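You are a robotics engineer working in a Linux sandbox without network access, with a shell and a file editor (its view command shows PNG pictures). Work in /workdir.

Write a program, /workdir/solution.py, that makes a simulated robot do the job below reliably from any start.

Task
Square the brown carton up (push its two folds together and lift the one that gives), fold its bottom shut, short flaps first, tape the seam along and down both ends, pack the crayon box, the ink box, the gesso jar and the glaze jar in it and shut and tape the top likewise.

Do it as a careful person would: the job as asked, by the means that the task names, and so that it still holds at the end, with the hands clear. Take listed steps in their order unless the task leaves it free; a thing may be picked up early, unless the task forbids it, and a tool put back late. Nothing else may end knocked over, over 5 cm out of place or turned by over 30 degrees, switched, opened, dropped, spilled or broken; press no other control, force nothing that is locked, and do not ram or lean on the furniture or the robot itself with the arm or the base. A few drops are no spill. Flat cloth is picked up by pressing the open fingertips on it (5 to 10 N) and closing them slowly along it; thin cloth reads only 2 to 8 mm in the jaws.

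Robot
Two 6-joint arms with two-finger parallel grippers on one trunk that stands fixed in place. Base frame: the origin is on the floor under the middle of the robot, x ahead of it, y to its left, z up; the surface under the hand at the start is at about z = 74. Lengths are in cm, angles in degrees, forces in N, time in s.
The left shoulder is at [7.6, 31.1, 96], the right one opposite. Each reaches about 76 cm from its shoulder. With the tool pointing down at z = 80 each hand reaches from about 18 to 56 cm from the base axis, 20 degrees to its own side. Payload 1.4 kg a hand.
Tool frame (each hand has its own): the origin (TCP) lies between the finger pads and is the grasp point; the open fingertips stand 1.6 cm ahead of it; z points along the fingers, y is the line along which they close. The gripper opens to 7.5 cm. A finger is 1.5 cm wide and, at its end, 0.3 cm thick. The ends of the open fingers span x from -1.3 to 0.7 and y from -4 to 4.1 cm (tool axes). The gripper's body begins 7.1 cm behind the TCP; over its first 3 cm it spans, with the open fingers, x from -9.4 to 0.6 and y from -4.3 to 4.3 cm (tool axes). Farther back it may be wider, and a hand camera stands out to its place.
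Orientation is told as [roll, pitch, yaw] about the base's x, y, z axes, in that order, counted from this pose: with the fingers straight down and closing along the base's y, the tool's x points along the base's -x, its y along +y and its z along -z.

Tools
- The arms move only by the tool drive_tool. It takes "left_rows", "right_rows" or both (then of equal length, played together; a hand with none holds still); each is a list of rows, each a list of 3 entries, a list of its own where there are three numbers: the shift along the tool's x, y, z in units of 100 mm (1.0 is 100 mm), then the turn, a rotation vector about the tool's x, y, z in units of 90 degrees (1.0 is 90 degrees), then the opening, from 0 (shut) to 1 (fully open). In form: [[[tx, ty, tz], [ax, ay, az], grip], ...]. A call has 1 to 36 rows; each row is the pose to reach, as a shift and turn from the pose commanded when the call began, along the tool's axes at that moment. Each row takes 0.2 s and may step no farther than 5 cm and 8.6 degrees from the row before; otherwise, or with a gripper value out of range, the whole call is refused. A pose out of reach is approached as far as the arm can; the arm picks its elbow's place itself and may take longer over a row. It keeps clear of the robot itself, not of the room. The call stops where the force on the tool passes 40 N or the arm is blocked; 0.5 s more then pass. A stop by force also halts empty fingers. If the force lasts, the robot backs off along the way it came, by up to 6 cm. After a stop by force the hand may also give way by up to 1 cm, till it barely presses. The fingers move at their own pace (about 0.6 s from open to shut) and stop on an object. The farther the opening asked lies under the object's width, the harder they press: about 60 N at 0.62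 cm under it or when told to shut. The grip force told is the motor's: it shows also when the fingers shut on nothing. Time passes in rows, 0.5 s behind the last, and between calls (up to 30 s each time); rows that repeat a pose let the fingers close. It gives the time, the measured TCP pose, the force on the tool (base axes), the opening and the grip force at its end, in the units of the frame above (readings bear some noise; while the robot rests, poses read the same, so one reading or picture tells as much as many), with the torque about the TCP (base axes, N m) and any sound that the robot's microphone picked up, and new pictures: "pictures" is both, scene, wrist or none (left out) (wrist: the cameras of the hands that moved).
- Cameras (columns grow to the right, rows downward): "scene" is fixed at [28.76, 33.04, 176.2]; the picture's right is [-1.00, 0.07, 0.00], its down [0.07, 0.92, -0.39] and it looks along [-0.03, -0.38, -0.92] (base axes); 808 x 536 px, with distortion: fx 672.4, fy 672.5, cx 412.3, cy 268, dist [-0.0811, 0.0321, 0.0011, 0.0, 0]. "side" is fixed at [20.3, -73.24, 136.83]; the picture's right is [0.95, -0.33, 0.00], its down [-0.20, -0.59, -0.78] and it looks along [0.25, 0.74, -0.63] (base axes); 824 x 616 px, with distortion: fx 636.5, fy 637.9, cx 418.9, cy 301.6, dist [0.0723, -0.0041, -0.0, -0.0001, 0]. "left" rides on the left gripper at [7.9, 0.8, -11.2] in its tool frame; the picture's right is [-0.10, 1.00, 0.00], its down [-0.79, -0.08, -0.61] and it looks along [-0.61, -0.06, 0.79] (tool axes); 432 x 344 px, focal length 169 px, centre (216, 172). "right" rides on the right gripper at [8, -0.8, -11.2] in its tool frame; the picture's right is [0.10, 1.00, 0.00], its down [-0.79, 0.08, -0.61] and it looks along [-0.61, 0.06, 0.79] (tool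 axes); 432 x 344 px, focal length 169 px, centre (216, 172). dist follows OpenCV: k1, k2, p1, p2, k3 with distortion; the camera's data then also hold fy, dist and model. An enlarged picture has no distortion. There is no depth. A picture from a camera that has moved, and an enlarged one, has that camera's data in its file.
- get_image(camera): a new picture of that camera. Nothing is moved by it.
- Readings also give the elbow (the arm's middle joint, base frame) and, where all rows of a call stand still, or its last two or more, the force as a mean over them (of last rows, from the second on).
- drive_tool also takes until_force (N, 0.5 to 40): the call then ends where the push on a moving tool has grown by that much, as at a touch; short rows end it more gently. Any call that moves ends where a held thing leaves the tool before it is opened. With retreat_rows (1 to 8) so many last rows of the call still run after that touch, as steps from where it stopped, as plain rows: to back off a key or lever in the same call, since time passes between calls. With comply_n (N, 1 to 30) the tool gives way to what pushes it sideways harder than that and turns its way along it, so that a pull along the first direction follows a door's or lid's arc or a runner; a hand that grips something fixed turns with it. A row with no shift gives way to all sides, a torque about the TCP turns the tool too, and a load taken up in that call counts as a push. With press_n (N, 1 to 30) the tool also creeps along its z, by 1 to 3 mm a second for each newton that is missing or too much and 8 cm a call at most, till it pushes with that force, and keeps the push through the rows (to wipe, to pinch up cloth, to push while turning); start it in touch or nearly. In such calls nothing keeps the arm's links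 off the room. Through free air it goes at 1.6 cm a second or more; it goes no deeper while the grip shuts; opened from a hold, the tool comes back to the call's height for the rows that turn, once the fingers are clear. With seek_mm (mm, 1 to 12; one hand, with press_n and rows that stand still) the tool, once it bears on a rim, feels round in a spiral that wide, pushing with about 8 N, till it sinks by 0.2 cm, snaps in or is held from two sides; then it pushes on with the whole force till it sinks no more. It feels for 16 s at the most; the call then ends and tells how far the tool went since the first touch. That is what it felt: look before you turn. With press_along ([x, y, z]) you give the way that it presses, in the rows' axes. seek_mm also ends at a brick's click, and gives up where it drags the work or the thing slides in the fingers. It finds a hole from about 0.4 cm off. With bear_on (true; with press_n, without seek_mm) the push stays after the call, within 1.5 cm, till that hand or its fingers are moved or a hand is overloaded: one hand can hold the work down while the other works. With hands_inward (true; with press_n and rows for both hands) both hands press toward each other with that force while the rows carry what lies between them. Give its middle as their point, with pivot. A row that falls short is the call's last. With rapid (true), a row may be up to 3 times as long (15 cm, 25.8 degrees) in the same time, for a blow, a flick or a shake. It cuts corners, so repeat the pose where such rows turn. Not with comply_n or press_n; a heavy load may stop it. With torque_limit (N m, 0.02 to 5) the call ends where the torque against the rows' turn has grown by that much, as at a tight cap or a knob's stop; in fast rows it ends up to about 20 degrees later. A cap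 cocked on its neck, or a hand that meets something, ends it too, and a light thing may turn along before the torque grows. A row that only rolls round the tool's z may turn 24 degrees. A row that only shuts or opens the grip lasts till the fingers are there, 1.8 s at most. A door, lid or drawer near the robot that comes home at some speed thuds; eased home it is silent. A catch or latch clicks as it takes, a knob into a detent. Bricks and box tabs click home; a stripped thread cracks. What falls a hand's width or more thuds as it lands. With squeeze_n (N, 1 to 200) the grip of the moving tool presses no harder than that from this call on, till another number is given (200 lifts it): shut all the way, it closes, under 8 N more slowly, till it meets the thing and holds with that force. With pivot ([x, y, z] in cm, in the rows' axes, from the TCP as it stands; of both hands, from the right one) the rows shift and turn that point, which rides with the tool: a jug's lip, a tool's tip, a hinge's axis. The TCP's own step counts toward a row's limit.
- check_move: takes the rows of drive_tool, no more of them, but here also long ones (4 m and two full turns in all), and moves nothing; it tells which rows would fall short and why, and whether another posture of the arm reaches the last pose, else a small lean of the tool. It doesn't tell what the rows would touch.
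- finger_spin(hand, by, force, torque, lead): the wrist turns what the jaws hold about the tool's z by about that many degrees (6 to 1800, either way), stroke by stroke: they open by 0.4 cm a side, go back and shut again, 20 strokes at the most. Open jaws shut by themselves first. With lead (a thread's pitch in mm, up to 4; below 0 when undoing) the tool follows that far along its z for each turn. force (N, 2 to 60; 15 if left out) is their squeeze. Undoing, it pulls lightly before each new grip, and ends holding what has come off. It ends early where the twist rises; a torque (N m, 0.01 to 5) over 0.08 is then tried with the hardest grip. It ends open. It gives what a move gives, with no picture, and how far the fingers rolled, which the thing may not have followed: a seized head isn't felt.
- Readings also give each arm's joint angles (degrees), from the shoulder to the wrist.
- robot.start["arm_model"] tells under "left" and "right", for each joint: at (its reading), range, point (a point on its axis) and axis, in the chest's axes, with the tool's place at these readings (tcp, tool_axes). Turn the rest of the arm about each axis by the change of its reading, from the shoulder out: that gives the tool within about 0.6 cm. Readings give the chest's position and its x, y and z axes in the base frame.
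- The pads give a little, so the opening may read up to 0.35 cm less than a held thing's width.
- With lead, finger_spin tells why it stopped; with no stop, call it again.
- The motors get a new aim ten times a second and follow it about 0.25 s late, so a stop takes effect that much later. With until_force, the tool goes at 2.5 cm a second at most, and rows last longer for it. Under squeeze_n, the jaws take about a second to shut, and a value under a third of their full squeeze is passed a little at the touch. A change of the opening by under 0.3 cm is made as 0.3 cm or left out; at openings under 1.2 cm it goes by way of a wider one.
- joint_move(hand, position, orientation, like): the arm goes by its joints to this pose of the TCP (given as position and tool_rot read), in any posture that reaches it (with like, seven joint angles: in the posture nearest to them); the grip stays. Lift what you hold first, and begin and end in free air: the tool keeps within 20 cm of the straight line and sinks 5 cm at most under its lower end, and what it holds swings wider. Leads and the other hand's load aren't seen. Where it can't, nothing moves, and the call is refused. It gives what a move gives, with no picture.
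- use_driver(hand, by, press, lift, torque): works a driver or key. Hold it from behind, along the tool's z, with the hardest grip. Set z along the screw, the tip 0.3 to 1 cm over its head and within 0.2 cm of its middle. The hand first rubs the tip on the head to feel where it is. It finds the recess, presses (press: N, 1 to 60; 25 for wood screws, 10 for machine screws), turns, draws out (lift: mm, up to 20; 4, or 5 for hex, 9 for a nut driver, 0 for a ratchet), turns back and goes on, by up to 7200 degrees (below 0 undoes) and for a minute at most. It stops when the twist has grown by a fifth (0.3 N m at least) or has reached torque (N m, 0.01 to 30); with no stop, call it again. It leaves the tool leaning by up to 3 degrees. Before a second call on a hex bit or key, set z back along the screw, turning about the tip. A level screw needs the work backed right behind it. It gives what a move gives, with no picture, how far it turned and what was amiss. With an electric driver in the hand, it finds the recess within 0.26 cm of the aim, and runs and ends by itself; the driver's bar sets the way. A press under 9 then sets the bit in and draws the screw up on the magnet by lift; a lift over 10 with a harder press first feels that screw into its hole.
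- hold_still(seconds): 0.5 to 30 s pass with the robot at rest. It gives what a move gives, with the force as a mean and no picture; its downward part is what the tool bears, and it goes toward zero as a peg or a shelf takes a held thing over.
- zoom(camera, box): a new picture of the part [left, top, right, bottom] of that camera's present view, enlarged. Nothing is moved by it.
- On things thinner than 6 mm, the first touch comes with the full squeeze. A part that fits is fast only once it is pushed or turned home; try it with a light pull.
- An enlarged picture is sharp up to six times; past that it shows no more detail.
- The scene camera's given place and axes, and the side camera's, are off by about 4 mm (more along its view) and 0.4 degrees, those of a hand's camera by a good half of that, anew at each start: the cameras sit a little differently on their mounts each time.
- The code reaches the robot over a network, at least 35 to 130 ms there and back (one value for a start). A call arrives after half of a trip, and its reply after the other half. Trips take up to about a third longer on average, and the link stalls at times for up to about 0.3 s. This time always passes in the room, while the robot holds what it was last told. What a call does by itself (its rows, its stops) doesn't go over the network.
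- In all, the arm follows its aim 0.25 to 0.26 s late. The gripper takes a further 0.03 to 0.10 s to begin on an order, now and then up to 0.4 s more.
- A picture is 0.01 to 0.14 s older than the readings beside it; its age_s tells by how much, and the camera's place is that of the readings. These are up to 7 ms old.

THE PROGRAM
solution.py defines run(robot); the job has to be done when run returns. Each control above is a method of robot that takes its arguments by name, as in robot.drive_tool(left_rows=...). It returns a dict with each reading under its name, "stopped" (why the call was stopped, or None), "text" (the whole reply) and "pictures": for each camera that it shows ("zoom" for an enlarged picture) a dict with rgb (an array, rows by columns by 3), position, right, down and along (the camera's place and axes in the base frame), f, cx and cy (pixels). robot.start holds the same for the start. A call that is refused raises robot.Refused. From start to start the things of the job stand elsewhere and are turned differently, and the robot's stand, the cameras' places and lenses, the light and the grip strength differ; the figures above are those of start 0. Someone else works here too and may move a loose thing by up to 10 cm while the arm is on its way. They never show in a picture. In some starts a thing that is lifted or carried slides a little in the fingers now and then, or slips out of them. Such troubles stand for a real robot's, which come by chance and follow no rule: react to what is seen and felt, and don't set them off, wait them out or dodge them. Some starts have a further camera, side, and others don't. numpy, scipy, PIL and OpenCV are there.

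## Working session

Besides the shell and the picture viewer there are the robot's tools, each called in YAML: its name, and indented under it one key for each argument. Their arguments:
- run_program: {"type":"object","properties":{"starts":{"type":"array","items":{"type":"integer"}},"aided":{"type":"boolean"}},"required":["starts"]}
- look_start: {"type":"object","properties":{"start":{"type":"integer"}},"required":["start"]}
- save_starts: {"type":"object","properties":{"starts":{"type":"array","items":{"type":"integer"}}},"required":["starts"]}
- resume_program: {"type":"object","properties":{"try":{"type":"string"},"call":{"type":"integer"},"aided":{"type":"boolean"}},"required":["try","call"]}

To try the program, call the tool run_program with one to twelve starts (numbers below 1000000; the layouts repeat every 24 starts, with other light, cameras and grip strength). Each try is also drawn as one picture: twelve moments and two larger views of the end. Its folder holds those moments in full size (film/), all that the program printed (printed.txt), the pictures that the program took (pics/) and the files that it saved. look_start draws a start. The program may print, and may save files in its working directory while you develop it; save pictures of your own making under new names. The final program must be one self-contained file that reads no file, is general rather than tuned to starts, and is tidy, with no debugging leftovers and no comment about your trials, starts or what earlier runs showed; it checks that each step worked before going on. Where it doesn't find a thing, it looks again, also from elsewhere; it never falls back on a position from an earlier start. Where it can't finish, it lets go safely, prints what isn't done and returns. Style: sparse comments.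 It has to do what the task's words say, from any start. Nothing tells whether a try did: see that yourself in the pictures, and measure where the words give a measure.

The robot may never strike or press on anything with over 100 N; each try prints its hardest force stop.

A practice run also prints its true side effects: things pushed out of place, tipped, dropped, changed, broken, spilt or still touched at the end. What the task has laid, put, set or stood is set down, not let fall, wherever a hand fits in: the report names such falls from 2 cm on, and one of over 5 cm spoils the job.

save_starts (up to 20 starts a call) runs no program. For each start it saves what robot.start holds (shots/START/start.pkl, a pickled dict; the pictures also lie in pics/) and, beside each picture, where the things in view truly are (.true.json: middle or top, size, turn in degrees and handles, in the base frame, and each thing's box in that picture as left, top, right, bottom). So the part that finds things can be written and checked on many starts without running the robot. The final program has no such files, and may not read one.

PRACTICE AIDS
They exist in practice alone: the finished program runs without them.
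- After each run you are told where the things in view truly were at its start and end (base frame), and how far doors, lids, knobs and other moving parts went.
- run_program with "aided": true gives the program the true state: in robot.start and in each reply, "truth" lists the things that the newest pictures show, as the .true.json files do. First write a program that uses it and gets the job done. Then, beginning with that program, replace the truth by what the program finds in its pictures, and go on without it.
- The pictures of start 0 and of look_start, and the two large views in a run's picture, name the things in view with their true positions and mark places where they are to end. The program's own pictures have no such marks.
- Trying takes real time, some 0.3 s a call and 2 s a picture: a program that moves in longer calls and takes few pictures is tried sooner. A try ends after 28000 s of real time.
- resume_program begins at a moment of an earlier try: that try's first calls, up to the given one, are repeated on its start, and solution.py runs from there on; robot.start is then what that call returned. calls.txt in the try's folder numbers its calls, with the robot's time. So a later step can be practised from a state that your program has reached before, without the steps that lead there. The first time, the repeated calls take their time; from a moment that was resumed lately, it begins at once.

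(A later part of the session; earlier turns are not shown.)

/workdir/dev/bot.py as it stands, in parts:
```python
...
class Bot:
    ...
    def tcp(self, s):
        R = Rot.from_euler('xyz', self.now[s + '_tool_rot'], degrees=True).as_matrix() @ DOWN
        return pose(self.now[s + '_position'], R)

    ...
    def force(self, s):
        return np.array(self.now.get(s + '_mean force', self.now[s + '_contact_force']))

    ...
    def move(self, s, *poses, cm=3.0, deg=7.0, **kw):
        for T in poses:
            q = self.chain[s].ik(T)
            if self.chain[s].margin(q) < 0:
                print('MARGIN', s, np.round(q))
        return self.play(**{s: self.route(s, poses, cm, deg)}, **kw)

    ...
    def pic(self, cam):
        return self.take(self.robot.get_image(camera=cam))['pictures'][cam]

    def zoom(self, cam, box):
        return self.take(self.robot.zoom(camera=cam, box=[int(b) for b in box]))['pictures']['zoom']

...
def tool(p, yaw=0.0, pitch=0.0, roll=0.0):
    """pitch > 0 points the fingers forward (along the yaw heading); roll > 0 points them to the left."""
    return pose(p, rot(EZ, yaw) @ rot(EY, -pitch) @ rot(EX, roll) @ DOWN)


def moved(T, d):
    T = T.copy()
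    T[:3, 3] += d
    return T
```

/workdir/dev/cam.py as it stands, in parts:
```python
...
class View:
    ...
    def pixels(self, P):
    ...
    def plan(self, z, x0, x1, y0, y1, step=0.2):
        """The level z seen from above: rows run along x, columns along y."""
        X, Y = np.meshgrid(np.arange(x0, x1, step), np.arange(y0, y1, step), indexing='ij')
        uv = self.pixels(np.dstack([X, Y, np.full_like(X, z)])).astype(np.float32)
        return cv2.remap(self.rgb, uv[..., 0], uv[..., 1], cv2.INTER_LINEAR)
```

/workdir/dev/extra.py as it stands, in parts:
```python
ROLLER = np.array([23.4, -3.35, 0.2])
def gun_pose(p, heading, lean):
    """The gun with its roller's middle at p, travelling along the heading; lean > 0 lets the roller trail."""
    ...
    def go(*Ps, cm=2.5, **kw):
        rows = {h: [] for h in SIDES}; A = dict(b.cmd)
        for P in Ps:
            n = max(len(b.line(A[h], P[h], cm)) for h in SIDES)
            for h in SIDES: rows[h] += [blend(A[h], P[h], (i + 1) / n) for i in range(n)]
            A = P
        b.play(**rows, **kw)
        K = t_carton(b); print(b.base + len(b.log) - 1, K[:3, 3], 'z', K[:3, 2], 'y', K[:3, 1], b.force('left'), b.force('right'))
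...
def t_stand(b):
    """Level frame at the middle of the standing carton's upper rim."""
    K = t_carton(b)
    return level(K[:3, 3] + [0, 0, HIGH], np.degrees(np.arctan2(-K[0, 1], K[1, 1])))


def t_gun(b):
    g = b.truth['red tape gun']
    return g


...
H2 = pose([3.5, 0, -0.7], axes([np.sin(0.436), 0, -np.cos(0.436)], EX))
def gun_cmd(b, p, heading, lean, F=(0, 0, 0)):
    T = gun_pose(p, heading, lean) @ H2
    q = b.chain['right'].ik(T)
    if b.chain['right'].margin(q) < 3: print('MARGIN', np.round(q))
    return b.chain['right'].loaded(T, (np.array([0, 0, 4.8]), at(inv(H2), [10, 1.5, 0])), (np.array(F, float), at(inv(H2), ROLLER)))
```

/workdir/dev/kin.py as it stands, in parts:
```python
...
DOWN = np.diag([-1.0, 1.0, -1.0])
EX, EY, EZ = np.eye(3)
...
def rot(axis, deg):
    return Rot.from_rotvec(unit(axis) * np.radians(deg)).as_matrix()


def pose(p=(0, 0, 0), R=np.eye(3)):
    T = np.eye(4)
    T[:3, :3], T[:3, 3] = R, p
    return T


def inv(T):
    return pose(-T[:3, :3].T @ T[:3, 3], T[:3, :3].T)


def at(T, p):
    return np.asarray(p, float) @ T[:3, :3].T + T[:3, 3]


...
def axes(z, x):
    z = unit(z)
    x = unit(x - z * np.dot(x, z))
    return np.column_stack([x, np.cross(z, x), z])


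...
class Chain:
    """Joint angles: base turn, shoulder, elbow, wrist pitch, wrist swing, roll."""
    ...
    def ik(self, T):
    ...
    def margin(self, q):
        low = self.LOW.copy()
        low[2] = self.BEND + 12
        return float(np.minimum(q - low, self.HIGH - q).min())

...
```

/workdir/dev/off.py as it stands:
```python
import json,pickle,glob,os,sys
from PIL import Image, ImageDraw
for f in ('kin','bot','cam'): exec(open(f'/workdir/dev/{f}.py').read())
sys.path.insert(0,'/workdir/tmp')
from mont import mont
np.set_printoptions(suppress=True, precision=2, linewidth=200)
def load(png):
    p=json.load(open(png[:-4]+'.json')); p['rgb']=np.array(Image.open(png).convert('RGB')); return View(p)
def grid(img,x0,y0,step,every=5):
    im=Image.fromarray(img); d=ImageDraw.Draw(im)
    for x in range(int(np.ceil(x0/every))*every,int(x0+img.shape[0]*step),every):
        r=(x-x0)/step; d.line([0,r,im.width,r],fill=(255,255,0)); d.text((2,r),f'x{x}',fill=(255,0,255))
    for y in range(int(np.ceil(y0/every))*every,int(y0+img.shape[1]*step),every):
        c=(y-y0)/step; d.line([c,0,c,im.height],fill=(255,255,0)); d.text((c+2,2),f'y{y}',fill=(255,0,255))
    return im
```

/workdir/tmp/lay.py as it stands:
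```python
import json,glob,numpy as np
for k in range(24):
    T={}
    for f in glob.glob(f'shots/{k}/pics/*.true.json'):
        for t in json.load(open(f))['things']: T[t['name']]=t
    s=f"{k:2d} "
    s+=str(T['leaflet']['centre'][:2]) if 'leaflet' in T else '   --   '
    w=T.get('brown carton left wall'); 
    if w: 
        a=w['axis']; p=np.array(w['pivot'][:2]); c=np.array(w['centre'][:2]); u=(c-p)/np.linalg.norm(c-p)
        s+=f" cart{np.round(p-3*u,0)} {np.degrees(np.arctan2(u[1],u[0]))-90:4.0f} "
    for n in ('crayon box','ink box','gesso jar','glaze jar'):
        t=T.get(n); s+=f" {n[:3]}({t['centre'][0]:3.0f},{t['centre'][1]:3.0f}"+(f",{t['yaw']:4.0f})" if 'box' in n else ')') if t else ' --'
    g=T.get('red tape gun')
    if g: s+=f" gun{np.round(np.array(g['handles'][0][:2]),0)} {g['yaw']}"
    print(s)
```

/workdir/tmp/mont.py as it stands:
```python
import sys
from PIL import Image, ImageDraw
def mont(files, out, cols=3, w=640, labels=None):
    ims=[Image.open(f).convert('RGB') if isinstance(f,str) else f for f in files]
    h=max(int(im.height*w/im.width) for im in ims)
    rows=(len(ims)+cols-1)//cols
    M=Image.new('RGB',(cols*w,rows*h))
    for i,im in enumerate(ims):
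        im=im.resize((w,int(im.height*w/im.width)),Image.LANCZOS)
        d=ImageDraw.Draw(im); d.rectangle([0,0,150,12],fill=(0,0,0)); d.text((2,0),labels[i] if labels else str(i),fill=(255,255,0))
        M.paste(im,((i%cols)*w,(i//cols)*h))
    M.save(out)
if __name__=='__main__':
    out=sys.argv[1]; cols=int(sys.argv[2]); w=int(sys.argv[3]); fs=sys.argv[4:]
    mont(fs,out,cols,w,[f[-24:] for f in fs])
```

View /workdir/tmp/m.png

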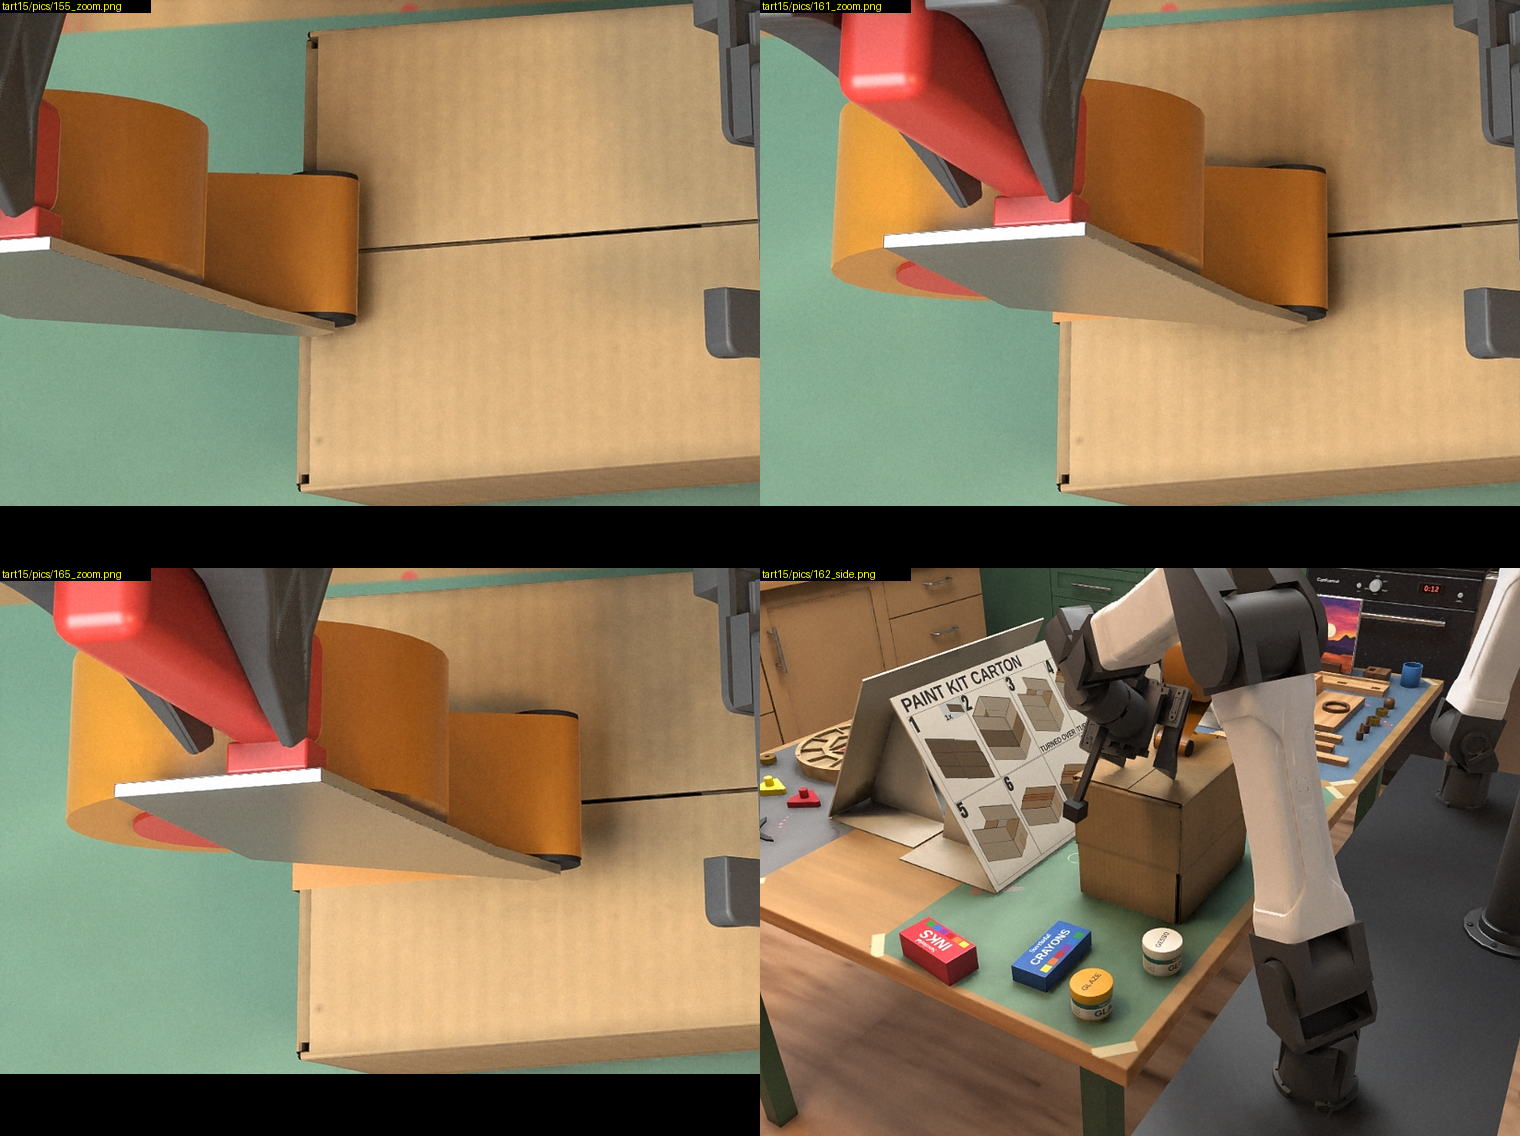

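```bash
cd /workdir; cat > dev/e8.py <<'EOF'
def main(b):
    b.pic('scene')
    W=t_stand(b); print(W[:3,3]); yaw=np.degrees(np.arctan2(W[1,0],W[0,0]))
    def G(y,z,lean=0,F=(0,0,0)): return gun_cmd(b,at(W,[0,y,z]),90+yaw,lean,W[:3,:3]@F)
    def rep(tag):
        g=t_gun(b); r=at(inv(W)@b.tcp('right')@inv(H2),ROLLER)
        print(b.base+len(b.log)-1,tag,'roller',r,'F',b.force('right'),b.now['right_torque'],g['foot_top_z'][0], b.truth['brown carton']['centre'],b.truth['brown carton']['yaw'],[b.truth[k+' bottom flap']['now'] for k in ('front','back')],[l for l in b.now['text'].split('\n') if 'sound' in l])
    def zm(cam='side'):
        v=View(b.pic(cam)); u=v.pixels(at(W,[0,9,0])); b.zoom(cam,[u[0]-120,u[1]-90,u[0]+120,u[1]+90])
    T=b.tcp('left'); b.move('left',moved(T,[0,0,1]),moved(T,[0,6,5]),cm=1.5); rep('left off')
    b.go('left',tool([30,48,100],0,20))
    for y,l in ((2,15),(6,35),(10.5,55)):
        b.move('right',G(y,1.5,l,[0,1,-6]),cm=0.6,deg=3); rep(y)
    zm()
    b.move('right',G(11.3,1.6,55,[0,1,-2]),cm=0.4); rep('edge')
    b.move('right',*[G(11.35+1.3*np.sin(a),0.3+1.3*np.cos(a),55,[0,np.cos(a),-1]) for a in np.linspace(0,np.pi/2,6)],cm=0.4); rep('over'); zm()
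    for z in (-2,-5.5):
        b.move('right',G(12.5,z,55,[0,0,-1]),cm=0.4); rep(z)
    zm()
    for l in (40,25,10,0):
        b.move('right',G(12.5+max(0,2.6*np.cos(np.radians(l))-1.1*np.sin(np.radians(l))-1.2),-5.5,l,[0,0,-1]),cm=0.4,deg=3); rep(l)
    zm()
    b.move('right',G(14,-8,0,[0,0,-1]),cm=0.4); rep('pull'); zm()
    b.move('right',G(18,-8,0),cm=0.6); rep('away'); zm()
EOF
python3 dev/mk.py dev/e8.py runs/029_start15 123
```

```text
(no output)
```

resume_program:
  try: "029_start15"
  call: 123
  aided: true

```text
start 15: the program ran to its end; ended at 353 s after 31 calls; force stops 0; side effects: kit gun is still touched; picture: runs/030_start15/film.png
truly, at the start (base frame, cm): brown carton middle [44.0, -3.5, 74.2], turned -90.0 degrees; crayon box middle [43.5, 17.5, 75.2], turned -87.0 degrees; brown carton inside top [39.5, -3.5, 82.3], turned -90.0 degrees; ink box middle [55.8, 24.6, 75.8], turned -10.0 degrees; gesso jar middle [31.4, 11.0, 76.0], turned -83.0 degrees; glaze jar middle [34.5, 22.0, 76.0], turned -90.0 degrees; brown carton left bottom flap middle [35.3, -0.5, 74.8], turned to 0.0 degrees (shut 90.0, open 0.0); brown carton front bottom flap middle [34.9, -3.5, 74.2], turned to 0.0 degrees (shut 90.0, open 0.0); brown carton back bottom flap middle [34.9, -19.5, 75.1], turned to 0.0 degrees (shut 90.0, open 0.0); brown carton left wall middle [44.0, -0.5, 74.8], turned to 2.0 degrees (shut 90.0, open 0.0); brown carton back wall middle [44.0, -19.5, 75.1], turned to 178.0 degrees (shut 90.0, open 0.0); brown carton left top flap middle [52.7, -0.5, 74.8], turned to 0.0 degrees (shut 90.0, open 0.0); brown carton front top flap middle [53.1, -3.5, 74.2], turned to 0.0 degrees (shut 90.0, open 0.0); brown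 carton back top flap middle [53.1, -19.5, 75.1], turned to 0.0 degrees (shut 90.0, open 0.0); leaflet middle [69.1, -11.5, 87.3], turned -90.0 degrees
truly, at the end (base frame, cm): brown carton middle [33.0, -13.9, 87.1], turned -89.0 degrees; crayon box middle [43.5, 17.5, 75.2], turned -87.0 degrees; brown carton inside top [41.1, -13.8, 91.6], turned -89.0 degrees; ink box middle [55.8, 24.6, 75.8], turned -10.0 degrees; gesso jar middle [31.4, 11.0, 76.0], turned -83.0 degrees; glaze jar middle [34.5, 22.0, 76.0], turned -90.0 degrees; red tape gun middle [41.1, 4.6, 98.5], turned 176.0 degrees; brown carton left bottom flap middle [41.0, -6.7, 91.8], turned to 90.0 degrees (shut 90.0, open 0.0); brown carton left wall middle [41.0, -2.7, 87.1], turned to 89.5 degrees (shut 90.0, open 0.0); brown carton back bottom flap middle [45.3, -13.9, 92.2], turned to 90.3 degrees (shut 90.0, open 0.0); brown carton front bottom flap middle [37.0, -13.8, 92.2], turned to 90.3 degrees (shut 90.0, open 0.0); brown carton back wall middle [49.3, -13.8, 87.1], turned to 90.5 degrees (shut 90.0, open 0.0); brown carton left top flap middle [41.0, -2.7, 78.4], turned to -0.0 degrees (shut 90.0, open 0.0); brown carton right bottom flap middle [41.3, -21.0, 91.8], turned to 90.0 degrees (shut 90.0, open 0.0); brown carton back top flap middle [49.0, -13.8, 78.0], turned to 4.4 degrees (shut 90.0, open 0.0); brown carton front top flap middle [33.0, -13.9, 78.0], turned to 0.7 degrees (shut 90.0, open 0.0)
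truly, parts that move: brown carton left bottom flap turns from 90 (shut) to 0 (open) degrees: 0 at the start, 0 to 90 on the way, 90 at the end; brown carton front bottom flap turns from 90 (shut) to 0 (open) degrees: 0 at the start, 0 to 90.3 on the way, 90.3 at the end; brown carton back bottom flap turns from 90 (shut) to 0 (open) degrees: 0 at the start, 0 to 90.3 on the way, 90.3 at the end; brown carton left wall turns from 90 (shut) to 0 (open) degrees: 2 at the start, 2 to 89.9 on the way, 89.5 at the end; brown carton back wall turns from 90 (shut) to 0 (open) degrees: 178 at the start, 90.1 to 178 on the way, 90.5 at the end; brown carton left top flap turns from 90 (shut) to 0 (open) degrees: 0 at the start, 0 to 0 on the way, -0 at the end; brown carton front top flap turns from 90 (shut) to 0 (open) degrees: 0 at the start, -1.2 to 0.7 on the way, 0.7 at the end; brown carton back top flap turns from 90 (shut) to 0 (open) degrees: 0 at the start, 0 to 9.5 on the way, 4.4 at the end
1] -89.0 [90.3, 90.3] []
127 2 roller [0.57 2.94 1.71] F [ 0.2 -1.9  1.1] [-0.08, 0.1, 0.01] 92.0 [33.7, -8.4, 87.1] -89.0 [90.3, 90.2] []
MARGIN [ 61.  54.   7.  85. 155.  16.]
MARGIN right [ 61.  47.  21.  76. 154.  19.]
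128 6 roller [-1.3   6.82  1.81] F [ 0.  -1.5 -3.1] [0.13, -0.01, 0.01] 91.9 [33.7, -8.4, 87.1] -89.0 [90.3, 90.2] []
MARGIN [ 67.  66. -77. 182. 166.  23.]
130 10.5 roller [-17.51 -24.06   5.06] F [ 0.9 -0.1 -5.7] [0.31, -0.01, 0.01] 95.1 [33.7, -8.4, 87.1] -89.0 [90.3, 90.2] []
MARGIN [ 68.  66. -85. 191. 166.  24.]
133 edge roller [-18.45 -29.94   5.86] F [-0.3 -0.2 -3.2] [0.33, -0.03, 0.0] 95.8 [33.7, -8.4, 87.1] -89.0 [90.3, 90.2] []
MARGIN [ 68.  66. -86. 191. 166.  24.]
MARGIN [ 68.  66. -90. 195. 166.  24.]
MARGIN [ 68.  67. -92. 198. 166.  25.]
MARGIN [ 68.  67. -94. 200. 166.  25.]
MARGIN [ 68.  67. -95. 201. 166.  26.]
MARGIN [ 68.  68. -94. 200. 166.  26.]
MARGIN right [ 68. -30. 113.  89. 168.  23.]
MARGIN right [ 68. -33. 117.  89. 168.  24.]
MARGIN right [ 68. -36. 120.  89. 168.  24.]
MARGIN right [ 68. -37. 121.  89. 168.  24.]
MARGIN right [ 68. -37. 122.  90. 168.  24.]
MARGIN right [ 68. -36. 121.  90. 169.  24.]
134 over roller [-19.33 -33.67   4.75] F [-0.1 -0.5 -4.6] [0.31, -0.03, -0.01] 94.7 [33.7, -8.4, 87.1] -89.0 [90.3, 90.2] []
MARGIN [ 68.  70. -84. 188. 166.  26.]
MARGIN right [ 68. -25. 112.  88. 169.  24.]
137 -2 roller [-17.77 -29.6    6.69] F [ 0.   0.9 -3.4] [0.33, -0.03, -0.02] 96.6 [33.7, -8.4, 87.1] -89.0 [90.3, 90.2] []
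MARGIN [ 68.  73. -74. 174. 166.  26.]
138 -5.5 roller [-15.34 -24.07   7.62] F [ 0.3 -1.  -5.4] [0.33, 0.0, -0.01] 97.5 [33.7, -8.4, 87.1] -89.0 [90.3, 90.2] []
MARGIN [ 66.  66. -26. 118. 159.  23.]
142 40 roller [-7.05 -1.95  4.58] F [-0.6 -1.3 -5.3] [0.26, -0.02, 0.0] 94.5 [33.7, -8.4, 87.1] -89.0 [90.3, 90.2] []
MARGIN [ 62.  53.  26.  65. 152.  24.]
MARGIN right [ 62.  53.  26.  65. 154.  23.]
144 25 roller [0.36 3.01 0.66] F [-0.6  0.7 12.7] [-1.67, 0.5, -0.22] 91.8 [33.9, -8.4, 87.1] -89.0 [90.3, 90.1] []
145 10 roller [2.7  2.63 0.46] F [-0.9  0.8 26.5] [-2.18, 0.82, -0.1] 91.7 [34.5, -8.4, 87.1] -89.0 [90.3, 90.1] []
146 0 roller [ 1.21 15.31 -4.43] F [ 0.6  2.4 -0.6] [0.06, -0.08, -0.01] 85.7 [33.4, -11.5, 87.1] -90.0 [90.3, 90.3] []
149 pull roller [ 2.47 17.12 -5.11] F [-0.3  2.9  5.4] [0.03, -0.08, -0.02] 84.5 [33.5, -11.5, 87.1] -90.0 [90.3, 90.3] []
152 away roller [ 0.25 18.32 -7.58] F [-0.1 -2.5 -5.2] [0.1, -0.09, 0.0] 82.8 [33.0, -13.9, 87.1] -89.0 [90.3, 90.3] []
```

```bash
cd /workdir; ls runs/030*/pics/*zoom.png; python3 tmp/mont.py tmp/m.png 3 520 $(ls runs/030*/pics/*zoom.png )
```

```text
runs/030_start15/pics/171_zoom.png
runs/030_start15/pics/175_zoom.png
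runs/030_start15/pics/180_zoom.png
runs/030_start15/pics/189_zoom.png
runs/030_start15/pics/192_zoom.png
runs/030_start15/pics/195_zoom.png
```

View /workdir/tmp/m.png

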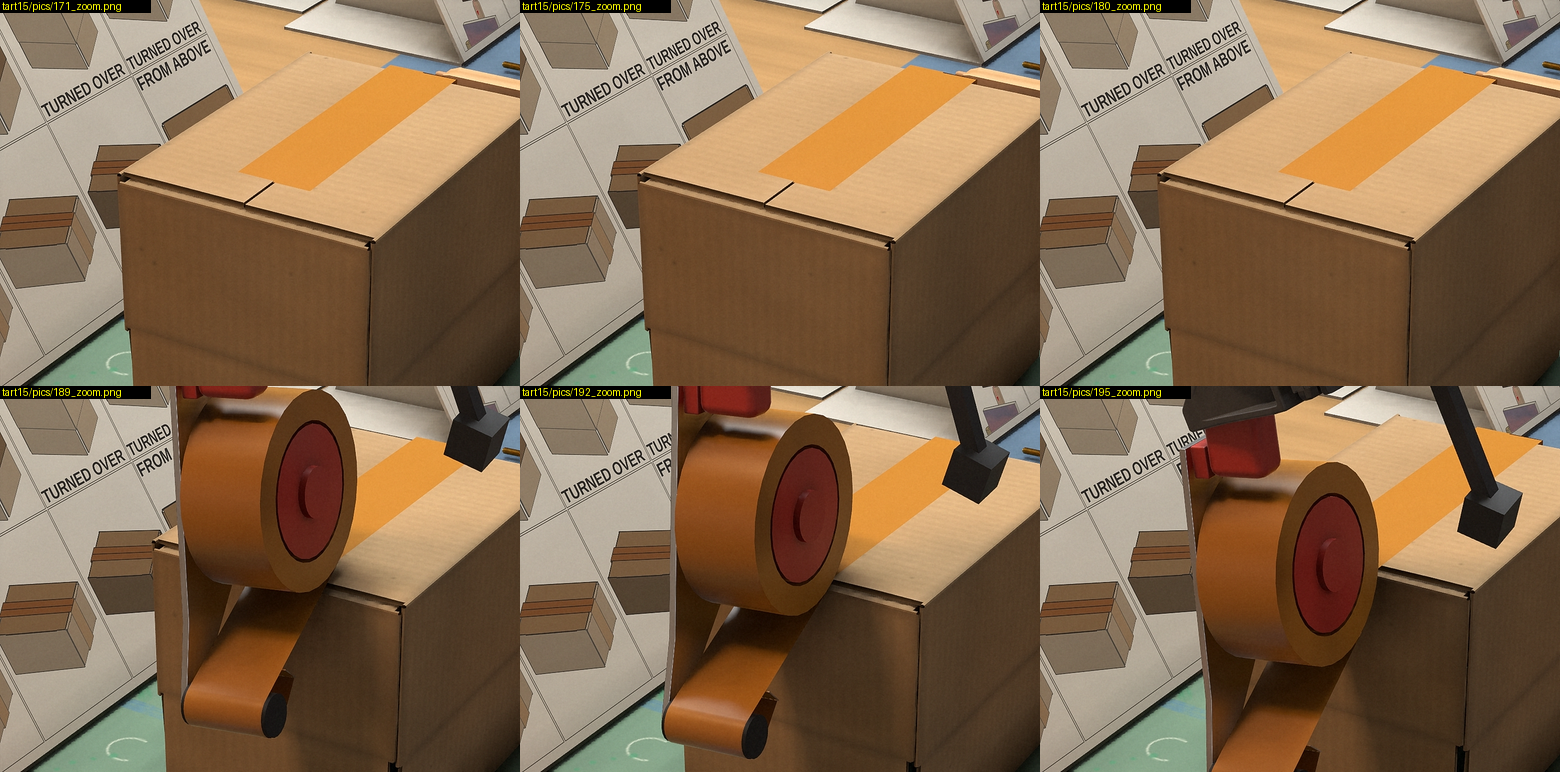

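```bash
cd /workdir; cat > tmp/t3.py <<'EOF'
exec(open('/workdir/dev/off.py').read()); exec(open('/workdir/dev/extra.py').read())
L=pickle.load(open('runs/030_start15/log.pkl','rb'))
for e in L[2:9]:
    if 'right_position' not in e: continue
    R=Rot.from_euler('xyz',e['right_tool_rot'],degrees=True).as_matrix()@DOWN
    G=pose(e['right_position'],R)@inv(H2)
    print(at(G,ROLLER), G[:3,0], G[:3,2], [l for l in e['text'].split('\n') if not l.startswith(('left','right','chest'))], [k for k in e if 'left' not in k and 'right' not in k])
    print([t for t in e.get('truth',[]) if 'gun' in t['name']])
EOF
python3 tmp/t3.py; sed -n 120,135p runs/030*/calls.txt | cut -c1-200
```

```text
[ 42.14 -11.12  93.76] [ 0.01 -0.02 -1.  ] [-1.   -0.01 -0.01] ['time: 284.9'] ['stopped', 'text', 'time', 'chest position', 'chest axes', 'truth', 'tag', 'grip', 'mem', 'cmd']
[{'name': 'red tape gun', 'centre': [42.1, -15.9, 107.8], 'size': [30.7, 12.5, 5.8], 'yaw': -26.0, 'tilt': 91, 'foot_top_z': [92.3, 123.2], 'handles': [[42.0, -14.1, 117.1]]}]
[ 42.14 -11.09  93.75] [ 0.01 -0.02 -1.  ] [-1.   -0.01 -0.01] ['time: 288.7'] ['stopped', 'text', 'time', 'chest position', 'chest axes', 'truth', 'tag', 'grip', 'mem', 'cmd']
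[{'name': 'red tape gun', 'centre': [42.1, -15.9, 107.7], 'size': [30.7, 12.5, 5.8], 'yaw': -23.0, 'tilt': 91, 'foot_top_z': [92.3, 123.2], 'handles': [[41.9, -14.1, 117.1]]}]
[42.44 -5.45 93.86] [ 0.02 -0.23 -0.97] [-1.   -0.01 -0.02] ['time: 292.9', 'heard: rip, rip, rip'] ['stopped', 'text', 'time', 'chest position', 'chest axes', 'heard', 'truth', 'tag', 'grip', 'mem', 'cmd']
[{'name': 'red tape gun', 'centre': [42.3, -7.2, 108.5], 'size': [30.7, 12.5, 5.8], 'yaw': -82.0, 'tilt': 92, 'foot_top_z': [92.0, 124.9], 'handles': [[42.0, -3.3, 117.2]]}]
[40.54 -1.6  93.96] [ 0.   -0.49 -0.87] [-1.   -0.02  0.01] ['time: 296.6', 'heard: rip'] ['stopped', 'text', 'time', 'chest position', 'chest axes', 'heard', 'truth', 'tag', 'grip', 'mem', 'cmd']
[{'name': 'red tape gun', 'centre': [40.8, 1.0, 108.4], 'size': [30.7, 12.5, 5.8], 'yaw': -88.0, 'tilt': 90, 'foot_top_z': [91.9, 124.8], 'handles': [[40.7, 7.1, 115.7]]}]
[ 29.58 -22.4   95.9 ] [-0.01 -0.62 -0.79] [-1.   -0.01  0.02] ['time: 304.4', 'heard: rip, snap'] ['stopped', 'text', 'time', 'chest position', 'chest axes', 'heard', 'truth', 'tag', 'grip', 'mem', 'cmd']
[{'name': 'red tape gun', 'centre': [29.9, -17.6, 109.7], 'size': [30.7, 12.5, 5.8], 'yaw': -90.0, 'tilt': 90, 'foot_top_z': [93.8, 125.7], 'handles': [[29.9, -10.5, 116.1]]}]
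[ 24.61 -32.62  97.21] [-0.01 -0.68 -0.73] [-1.    0.    0.01] ['time: 308.3'] ['stopped', 'text', 'time', 'chest position', 'chest axes', 'truth', 'tag', 'grip', 'mem', 'cmd']
[{'name': 'red tape gun', 'centre': [24.8, -26.7, 110.7], 'size': [30.7, 12.5, 5.8], 'yaw': -90.0, 'tilt': 90, 'foot_top_z': [95.1, 126.3], 'handles': [[24.8, -19.1, 116.5]]}]
120 278.6 s drive_tool
121 280.0 s drive_tool
122 281.4 s drive_tool
123 282.7 s drive_tool
124 282.7 s get_image
125 284.9 s drive_tool
126 288.7 s drive_tool
127 292.9 s drive_tool
128 296.6 s drive_tool
129 304.4 s drive_tool
130 308.3 s drive_tool
131 308.4 s get_image
132 308.4 s zoom
133 311.2 s drive_tool
134 315.0 s drive_tool
135 315.0 s get_image
```

```bash
cd /workdir; cat > dev/e8.py <<'EOF'
def main(b):
    b.pic('scene')
    W=t_stand(b); print(W[:3,3]); yaw=np.degrees(np.arctan2(W[1,0],W[0,0]))
    def G(y,z,lean=0,F=(0,0,0),x=0,tw=0): return gun_cmd(b,at(W,[x,y,z]),90+yaw+tw,lean,W[:3,:3]@F)
    def rep(tag):
        G=inv(W)@b.tcp('right')@inv(H2); r=at(G,ROLLER)
        print(b.base+len(b.log)-1,tag,r,'lean %.0f'%np.degrees(np.arctan2(-G[1,0],-G[2,0])),'F',b.force('right'),b.now.get('heard',''))
        return 'snap' in str(b.now.get('heard',''))
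    def zm():
        b.zoom('left',[120,60,330,230])
    def trial(name,steps):
        for s in steps:
            b.move('right',G(*s),cm=0.5,deg=3)
            if rep(f'{name}{s[:3]}'): break
        zm()
    zm()
    trial('back',[(y,2.2,0) for y in (-2.5,-4,-5.5,-7,-9,-11)])
    b.move('right',G(-9,3,0)); b.move('right',G(-9,1.5,0,[0,0,-5]),G(-5,1.5,0,[0,0,-5]),cm=0.5); rep('restick')
    trial('up',[(-5,z,0) for z in (2.5,4,6)]+[(y,6,0) for y in (-7,-9,-11,-14)])
    b.move('right',G(-9,4,0)); b.move('right',G(-9,1.5,0,[0,0,-5]),G(-7,1.5,0,[0,0,-5]),cm=0.5); rep('restick')
    trial('lean',[(-4,2.0,0)]+[(-4,2.0,l) for l in (-15,-25,-35,-45,-55)]+[(-3,2,-55),(-2,2,-55)])
EOF
python3 dev/mk.py dev/e8.py runs/029_start15 123
```

```text
(no output)
```

resume_program:
  try: "029_start15"
  call: 123
  aided: true

```text
start 15: the program ran to its end; ended at 328 s after 30 calls; force stops 0; side effects: kit carton back bottom is still touched; kit carton front bottom is still touched; kit gun is still touched; picture: runs/031_start15/film.png
truly, at the start (base frame, cm): brown carton middle [44.0, -3.5, 74.2], turned -90.0 degrees; crayon box middle [43.5, 17.5, 75.2], turned -87.0 degrees; brown carton inside top [39.5, -3.5, 82.3], turned -90.0 degrees; ink box middle [55.8, 24.6, 75.8], turned -10.0 degrees; gesso jar middle [31.4, 11.0, 76.0], turned -83.0 degrees; glaze jar middle [34.5, 22.0, 76.0], turned -90.0 degrees; brown carton left bottom flap middle [35.3, -0.5, 74.8], turned to 0.0 degrees (shut 90.0, open 0.0); brown carton front bottom flap middle [34.9, -3.5, 74.2], turned to 0.0 degrees (shut 90.0, open 0.0); brown carton back bottom flap middle [34.9, -19.5, 75.1], turned to 0.0 degrees (shut 90.0, open 0.0); brown carton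 left wall middle [44.0, -0.5, 74.8], turned to 2.0 degrees (shut 90.0, open 0.0); brown carton back wall middle [44.0, -19.5, 75.1], turned to 178.0 degrees (shut 90.0, open 0.0); brown carton left top flap middle [52.7, -0.5, 74.8], turned to 0.0 degrees (shut 90.0, open 0.0); brown carton front top flap middle [53.1, -3.5, 74.2], turned to 0.0 degrees (shut 90.0, open 0.0); brown carton back top flap middle [53.1, -19.5, 75.1], turned to 0.0 degrees (shut 90.0, open 0.0); leaflet middle [69.1, -11.5, 87.3], turned -90.0 degrees
truly, at the end (base frame, cm): brown carton middle [33.8, -8.4, 87.1], turned -89.0 degrees; crayon box middle [43.5, 17.5, 75.2], turned -87.0 degrees; brown carton inside top [42.0, -8.3, 91.6], turned -89.0 degrees; ink box middle [55.8, 24.6, 75.8], turned -10.0 degrees; gesso jar middle [31.4, 11.0, 76.0], turned -83.0 degrees; glaze jar middle [34.5, 22.0, 76.0], turned -90.0 degrees; brown carton left bottom flap middle [41.9, -1.3, 91.8], turned to 90.0 degrees (shut 90.0, open 0.0); brown carton front bottom flap middle [37.9, -8.4, 92.2], turned to 90.3 degrees (shut 90.0, open 0.0); brown carton back bottom flap middle [46.1, -8.4, 92.2], turned to 90.3 degrees (shut 90.0, open 0.0); brown carton left wall middle [41.9, 2.8, 87.1], turned to 89.4 degrees (shut 90.0, open 0.0); red tape gun middle [43.2, -25.2, 99.5], turned 86.0 degrees; brown carton back wall middle [50.2, -8.4, 87.1], turned to 90.5 degrees (shut 90.0, open 0.0); brown carton right bottom flap middle [42.1, -15.5, 91.8], turned to 90.0 degrees (shut 90.0, open 0.0); brown carton left top flap middle [41.9, 2.8, 78.4], turned to -0.0 degrees (shut 90.0, open 0.0); brown carton right wall middle [42.1, -19.6, 87.1], turned to 89.4 degrees (shut 90.0, open 0.0);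 brown carton back top flap middle [49.8, -8.4, 78.0], turned to 4.9 degrees (shut 90.0, open 0.0)
truly, parts that move: brown carton left bottom flap turns from 90 (shut) to 0 (open) degrees: 0 at the start, 0 to 90 on the way, 90 at the end; brown carton front bottom flap turns from 90 (shut) to 0 (open) degrees: 0 at the start, 0 to 90.3 on the way, 90.3 at the end; brown carton back bottom flap turns from 90 (shut) to 0 (open) degrees: 0 at the start, 0 to 90.3 on the way, 90.3 at the end; brown carton left wall turns from 90 (shut) to 0 (open) degrees: 2 at the start, 2 to 89.5 on the way, 89.4 at the end; brown carton back wall turns from 90 (shut) to 0 (open) degrees: 178 at the start, 90.5 to 178 on the way, 90.5 at the end; brown carton left top flap turns from 90 (shut) to 0 (open) degrees: 0 at the start, 0 to 0 on the way, -0 at the end; brown carton front top flap turns from 90 (shut) to 0 (open) degrees: 0 at the start, 0 to 0 on the way, 0 at the end; brown carton back top flap turns from 90 (shut) to 0 (open) degrees: 0 at the start, 0 to 4.9 on the way, 4.9 at the end
[41.9  -8.4  92.15]
126 back(-2.5, 2.2, 0) [ 0.26 -2.34  2.43] lean -0 F [ 0.1  0.3 -4.1] 
127 back(-4, 2.2, 0) [ 0.23 -3.82  2.37] lean -0 F [ 1.4  0.3 -3.4] 
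128 back(-5.5, 2.2, 0) [ 0.27 -5.38  2.39] lean -0 F [ 1.4  0.7 -3.5] 
129 back(-7, 2.2, 0) [ 0.15 -6.85  2.31] lean -0 F [ 0.9  0.  -3.8] 
130 back(-9, 2.2, 0) [ 0.24 -8.76  2.36] lean -0 F [ 1.3  0.7 -3.1] 
131 back(-11, 2.2, 0) [  0.35 -10.91   2.26] lean -0 F [ 0.6  0.3 -2.8] 
134 restick [ 0.3  -5.51  1.61] lean 1 F [-1.  -1.2  0.3] snap, rip, rip
135 up(-5, 2.5, 0) [ 0.35 -5.01  2.74] lean 0 F [ 1.8  0.4 -3.6] 
136 up(-5, 4, 0) [ 0.35 -4.79  4.22] lean -0 F [-0.7 -0.7 -5.1] 
137 up(-5, 6, 0) [ 0.38 -4.76  6.28] lean -0 F [-1.3  0.4 -5.7] 
138 up(-7, 6, 0) [ 0.35 -6.75  6.23] lean -0 F [ 1.  -0.2 -3.3] 
139 up(-9, 6, 0) [ 0.29 -8.88  6.15] lean -0 F [ 1.2  1.  -3. ] 
140 up(-11, 6, 0) [  0.39 -10.9    6.22] lean -0 F [ 1.  -0.1 -3.6] 
141 up(-14, 6, 0) [  0.27 -13.9    6.13] lean 0 F [ 0.5  0.2 -4.1] 
144 restick [ 0.29 -7.53  1.58] lean 1 F [-0.7 -1.3  0.9] rip
145 lean(-4, 2.0, 0) [ 0.03 -3.94  2.09] lean -0 F [ 0.1 -1.  -4.1] rip
146 lean(-4, 2.0, -15) [ 0.31 -4.    2.17] lean -15 F [-0.8 -0.9 -4.4] 
147 lean(-4, 2.0, -25) [ 0.16 -4.07  2.12] lean -25 F [ 0.7  0.  -2.8] 
148 lean(-4, 2.0, -35) [ 0.18 -4.04  2.17] lean -35 F [ 1.2 -0.1 -2.8] 
149 lean(-4, 2.0, -45) [ 0.21 -3.97  2.  ] lean -45 F [-0.2  0.  -4.2] 
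150 lean(-4, 2.0, -55) [ 0.45 -4.08  2.49] lean -55 F [ 0.4 -2.  -1. ] 
151 lean(-3, 2, -55) [ 0.83 -3.25  2.9 ] lean -55 F [-0.7 -2.8  0.4] 
152 lean(-2, 2, -55) [ 1.37 -2.41  3.4 ] lean -55 F [-1.3 -3.7  1.5]
```

```bash
cd /workdir; python3 tmp/mont.py tmp/m.png 2 700 $(ls runs/031*/pics/*zoom.png )
```

```text
(no output)
```

View /workdir/tmp/m.png

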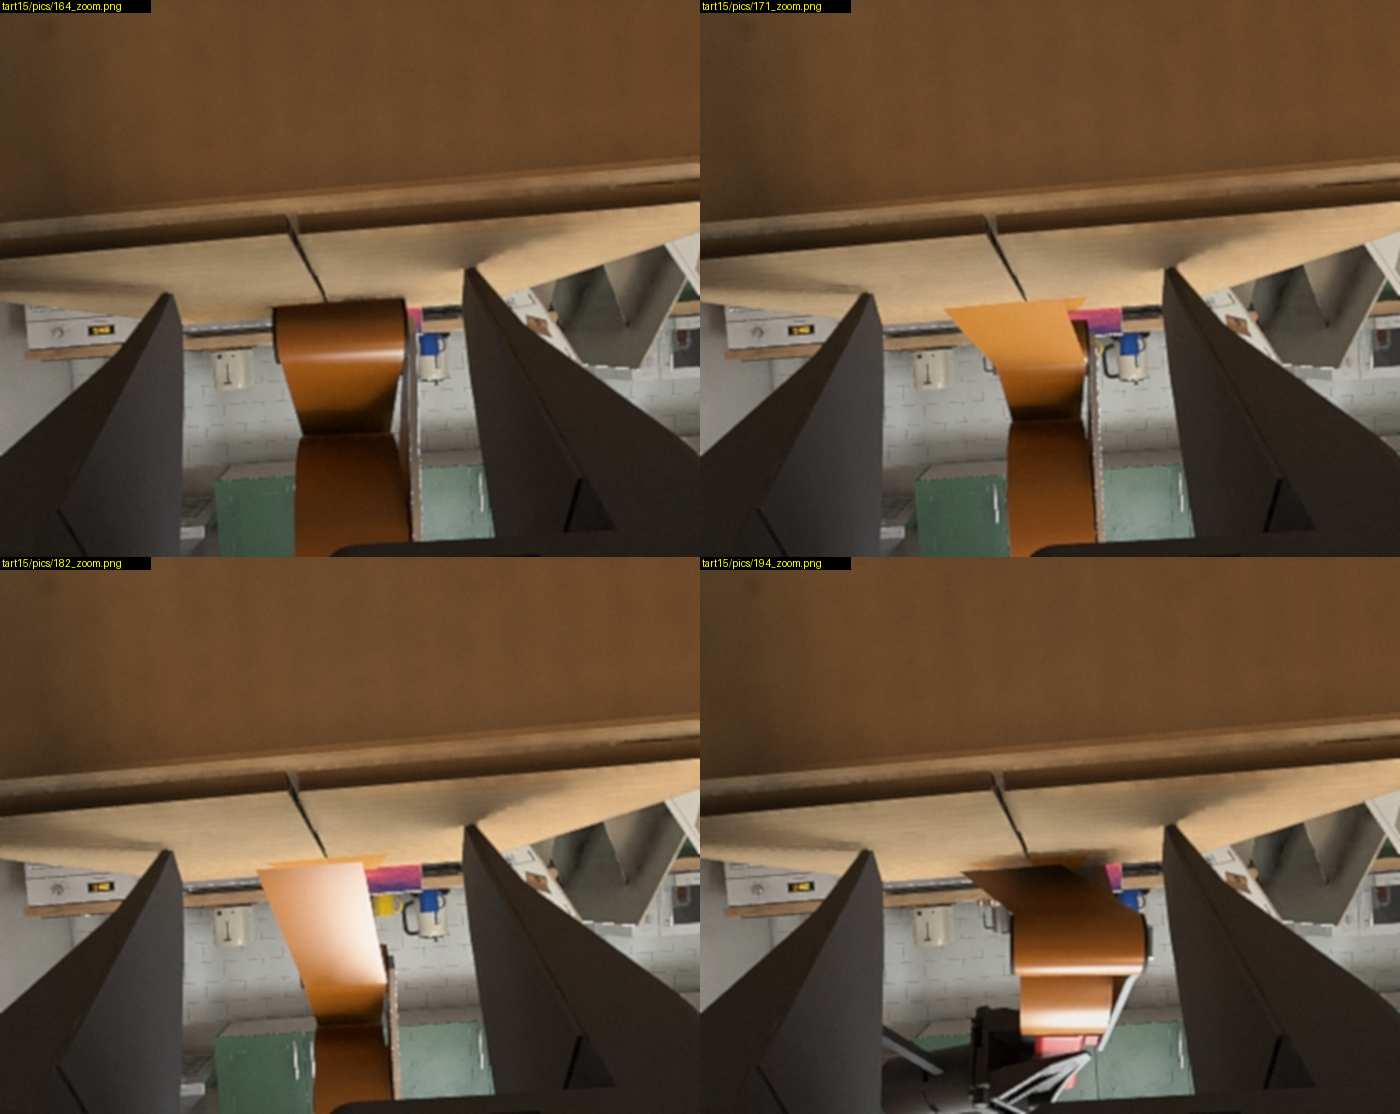

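```bash
cd /workdir; cat > tmp/t4.py <<'EOF'
exec(open('/workdir/dev/off.py').read()); exec(open('/workdir/dev/extra.py').read())
c=Chain('right')
def HH(p,gx=3.5): return pose([gx,0,-0.7], axes([np.sin(np.radians(p)),0,-np.cos(np.radians(p))],EX))
def marg(C,h,top,p,l2=52):
    d=rot(EZ,h)@EX; m=[]
    for s,z,l in ((-13.5,-5,5),(-12.5,2.5,5),(0,1.5,10),(11,2,l2-10),(13,-6,l2),(15,-7,l2)):
        m.append(c.margin(c.ik(gun_pose(np.r_[C,top+z]+d*s,h,l)@HH(p))))
    return min(m)
for p in (25,10):
  for top in (92.2,84.5):
    print('p',p,'top',top)
    for h in (90,105,120,135):
        print(' h',h,' '.join('|'+' '.join('%3.0f'%max(-9,marg([x,y],h,top,p)) for y in (-8,-14,-20,-26)) for x in (34,40,46,52)))
EOF
python3 tmp/t4.py; python3 tmp/lay.py
```

```text
p 25 top 92.2
 h 90 | -9  -9  -9  13 | -9  -9   2  15 | -9  -9  -9  18 | -9  -9  -9  22
 h 105 | -9  13  13  14 | -9  16  17  18 | -9  20  21  24 | -9  24  27  30
 h 120 | 15  15  15  15 | 19  20  21  22 | 25  26  28  31 | 30  33  32  22
 h 135 | 19  18  16  14 | 25  25  25  24 | 33  34  31  17 |  6   2  -9  -9
p 25 top 84.5
 h 90 | -9  -9   8  13 | -9  -9  14  15 | -9  -9  16  18 | -9  -9  -8  22
 h 105 | -9  13  13  14 | -9  16  17  18 | -9  20  21  24 | -9  24  27  30
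 h 120 | 15  15  15  15 | 19  20  21  22 | 25  26  28  31 | 30  33  35  39
 h 135 | 19  18  16  14 | 25  25  25  14 | 33  34  26  13 | 40  39  29  17
p 10 top 92.2
 h 90 | -9   7   9  11 | -9  12  15  18 | -9  18  21  24 | -9   3  26  30
 h 105 | 12  13  13  15 | 18  19  21  24 | 24  26  29  32 | 30  32  36  40
 h 120 | 19  18  18  17 | 26  27  28  25 | 33  35  38  28 | 40  43  44  34
 h 135 | 25  23  20  14 | 34  32  20  10 | 44  33  21  11 | 44  37  25  15
p 10 top 84.5
 h 90 | -1   7   9  11 |  1  12  15  18 | -9  18  21  24 | -9  15  26  30
 h 105 | 12  13  13  15 | 18  19  21  24 | 24  26  29  30 | 30  32  36  32
 h 120 | 19  18  18  17 | 26  27  27  18 | 33  32  25  17 | 40  33  26  19
 h 135 | 25  23  13   2 | 28  21  11  -2 | 26  19  12   1 | 27  19  13   7
 0    --    cart[ 35. -17.]  -10  cra( 39, 13, -56) ink( 49, 13, -81) ges( 28, 10) gla( 28, 17)
 1    --    cart[ 44. -16.]    8  cra( 47, 11, -83) ink( 58, 10,-174) ges( 37,  8) gla( 38, 18)
 2    --    cart[ 46. -19.]   10  cra( 56, 13, -86) ink( 66, 11,-129) ges( 47,  8) gla( 41, 17)
 3 [74.1, -11.5] cart[ 49. -12.]    0  cra( 48, 18, -87) ink( 64, 19, -74) ges( 34, 16) gla( 38, 24) gun[ 42. -43.] 0.0
 4    --    cart[ 52. -12.]    3  cra( 54, 19, -78) ink( 70, 18, -54) ges( 43, 15) gla( 42, 24)
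 5 [68.4, -16.4] cart[ 44. -21.]   -4  cra( 39, 12, -84) ink( 53,  8, -96) ges( 31, 13) gla( 50, 18) gun[ 36. -51.] -1.0
 6    --    cart[ 45. -15.]   -4  cra( 54, 16,-109) ink( 64, 21,  71) ges( 40, 11) gla( 40, 23)
 7    --    cart[ 44. -22.]    0  cra( 44,  8, -87) ink( 59,  7,  42) ges( 34,  4) gla( 31, 12)
 8    --    cart[ 54. -26.]    0  cra( 54,  2, -87) ink( 66,  1, -54) ges( 46, -1) gla( 45, 10)
 9    --    cart[ 51. -16.]   -2  cra( 49, 14, -65) ink( 63, 20, 153) ges( 36, 10) gla( 37, 21) gun[ 42. -44.] 2.0
10    --    cart[ 49. -12.]    0  cra( 48, 22,-105) ink( 63, 22, 147) ges( 61, 11) gla( 40, 24)
11    --    cart[ 45. -23.]   20  cra( 49,  6, -94) ink( 60, 11, -24) ges( 39,  6) gla( 39, 14)
12 [69.1, -21.5] cart[ 42. -22.]    7  cra( 43,  8, -59) ink( 61,  9, -15) ges( 31,  2) gla( 33, 12)
13    --    cart[ 44. -16.]    0  cra( 46, 10,-130) ink( 58, 14,  30) ges( 28, 10) gla( 33, 18)
14    --    cart[ 47. -10.]    1  cra( 54, 19,  -1) ink( 67, 16, -75) ges( 42, 15) gla( 42, 22)
15 [69.1, -11.5] cart[ 44. -12.]    0  cra( 44, 18, -87) ink( 56, 25, -10) ges( 31, 11) gla( 34, 22)
16    --    cart[ 46. -10.]  -16  cra( 56, 18, -96) ink( 65, 21, -77) ges( 47, 20) gla( 37, 21)
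17    --    cart[ 49. -16.]    0  cra( 48, 12, -87) ink( 39,  7, -11) ges( 35, 18) gla( 65, 15)
18    --    cart[ 50. -13.]   17  cra( 53, 20, -89) ink( 63, 20, 157) ges( 42, 12) gla( 44, 22)
19    --    cart[ 45. -26.]   21  cra( 41,  8,-151) ink( 60, -1,-171) ges( 41, -0) gla( 54,  6)
20    --    cart[ 39. -11.]    3  cra( 45, 20, -86) ink( 62, 16, -19) ges( 36, 14) gla( 37, 22)
21    --    cart[ 51. -25.]    9  cra( 56, 10, -92) ink( 67, 10,  35) ges( 46,  1) gla( 44, 11)
22    --    cart[ 49. -12.]    6  cra( 65, 19,  84) ink( 55, 16,  59) ges( 43, 13) gla( 45, 24)
23    --    cart[ 50. -22.]   -2  cra( 51,  8,  63) ink( 66,  7,  16) ges( 37,  6) gla( 38, 13)
```

```bash
cd /workdir; cat > tmp/t5.py <<'EOF'
exec(open('/workdir/dev/off.py').read())
ims=[]
for f in ('001_zoom','002_zoom','006_zoom','010_zoom','014_zoom'):
    v=load(f'runs/005_start15/pics/{f}.png'); print(f,v.p)
    ims.append(grid(v.plan(74.3,40,65,-52,-32,0.04),40,-52,0.04,2))
mont(ims,'tmp/m.png',3,500)
EOF
python3 tmp/t5.py
```

```text
001_zoom [ 57.44   8.32 178.01]
002_zoom [ 57.44   8.32 178.01]
006_zoom [ 40.99 -42.94  96.73]
010_zoom [ 42.53 -26.64  93.82]
014_zoom [ 39.03 -58.78  96.05]
```

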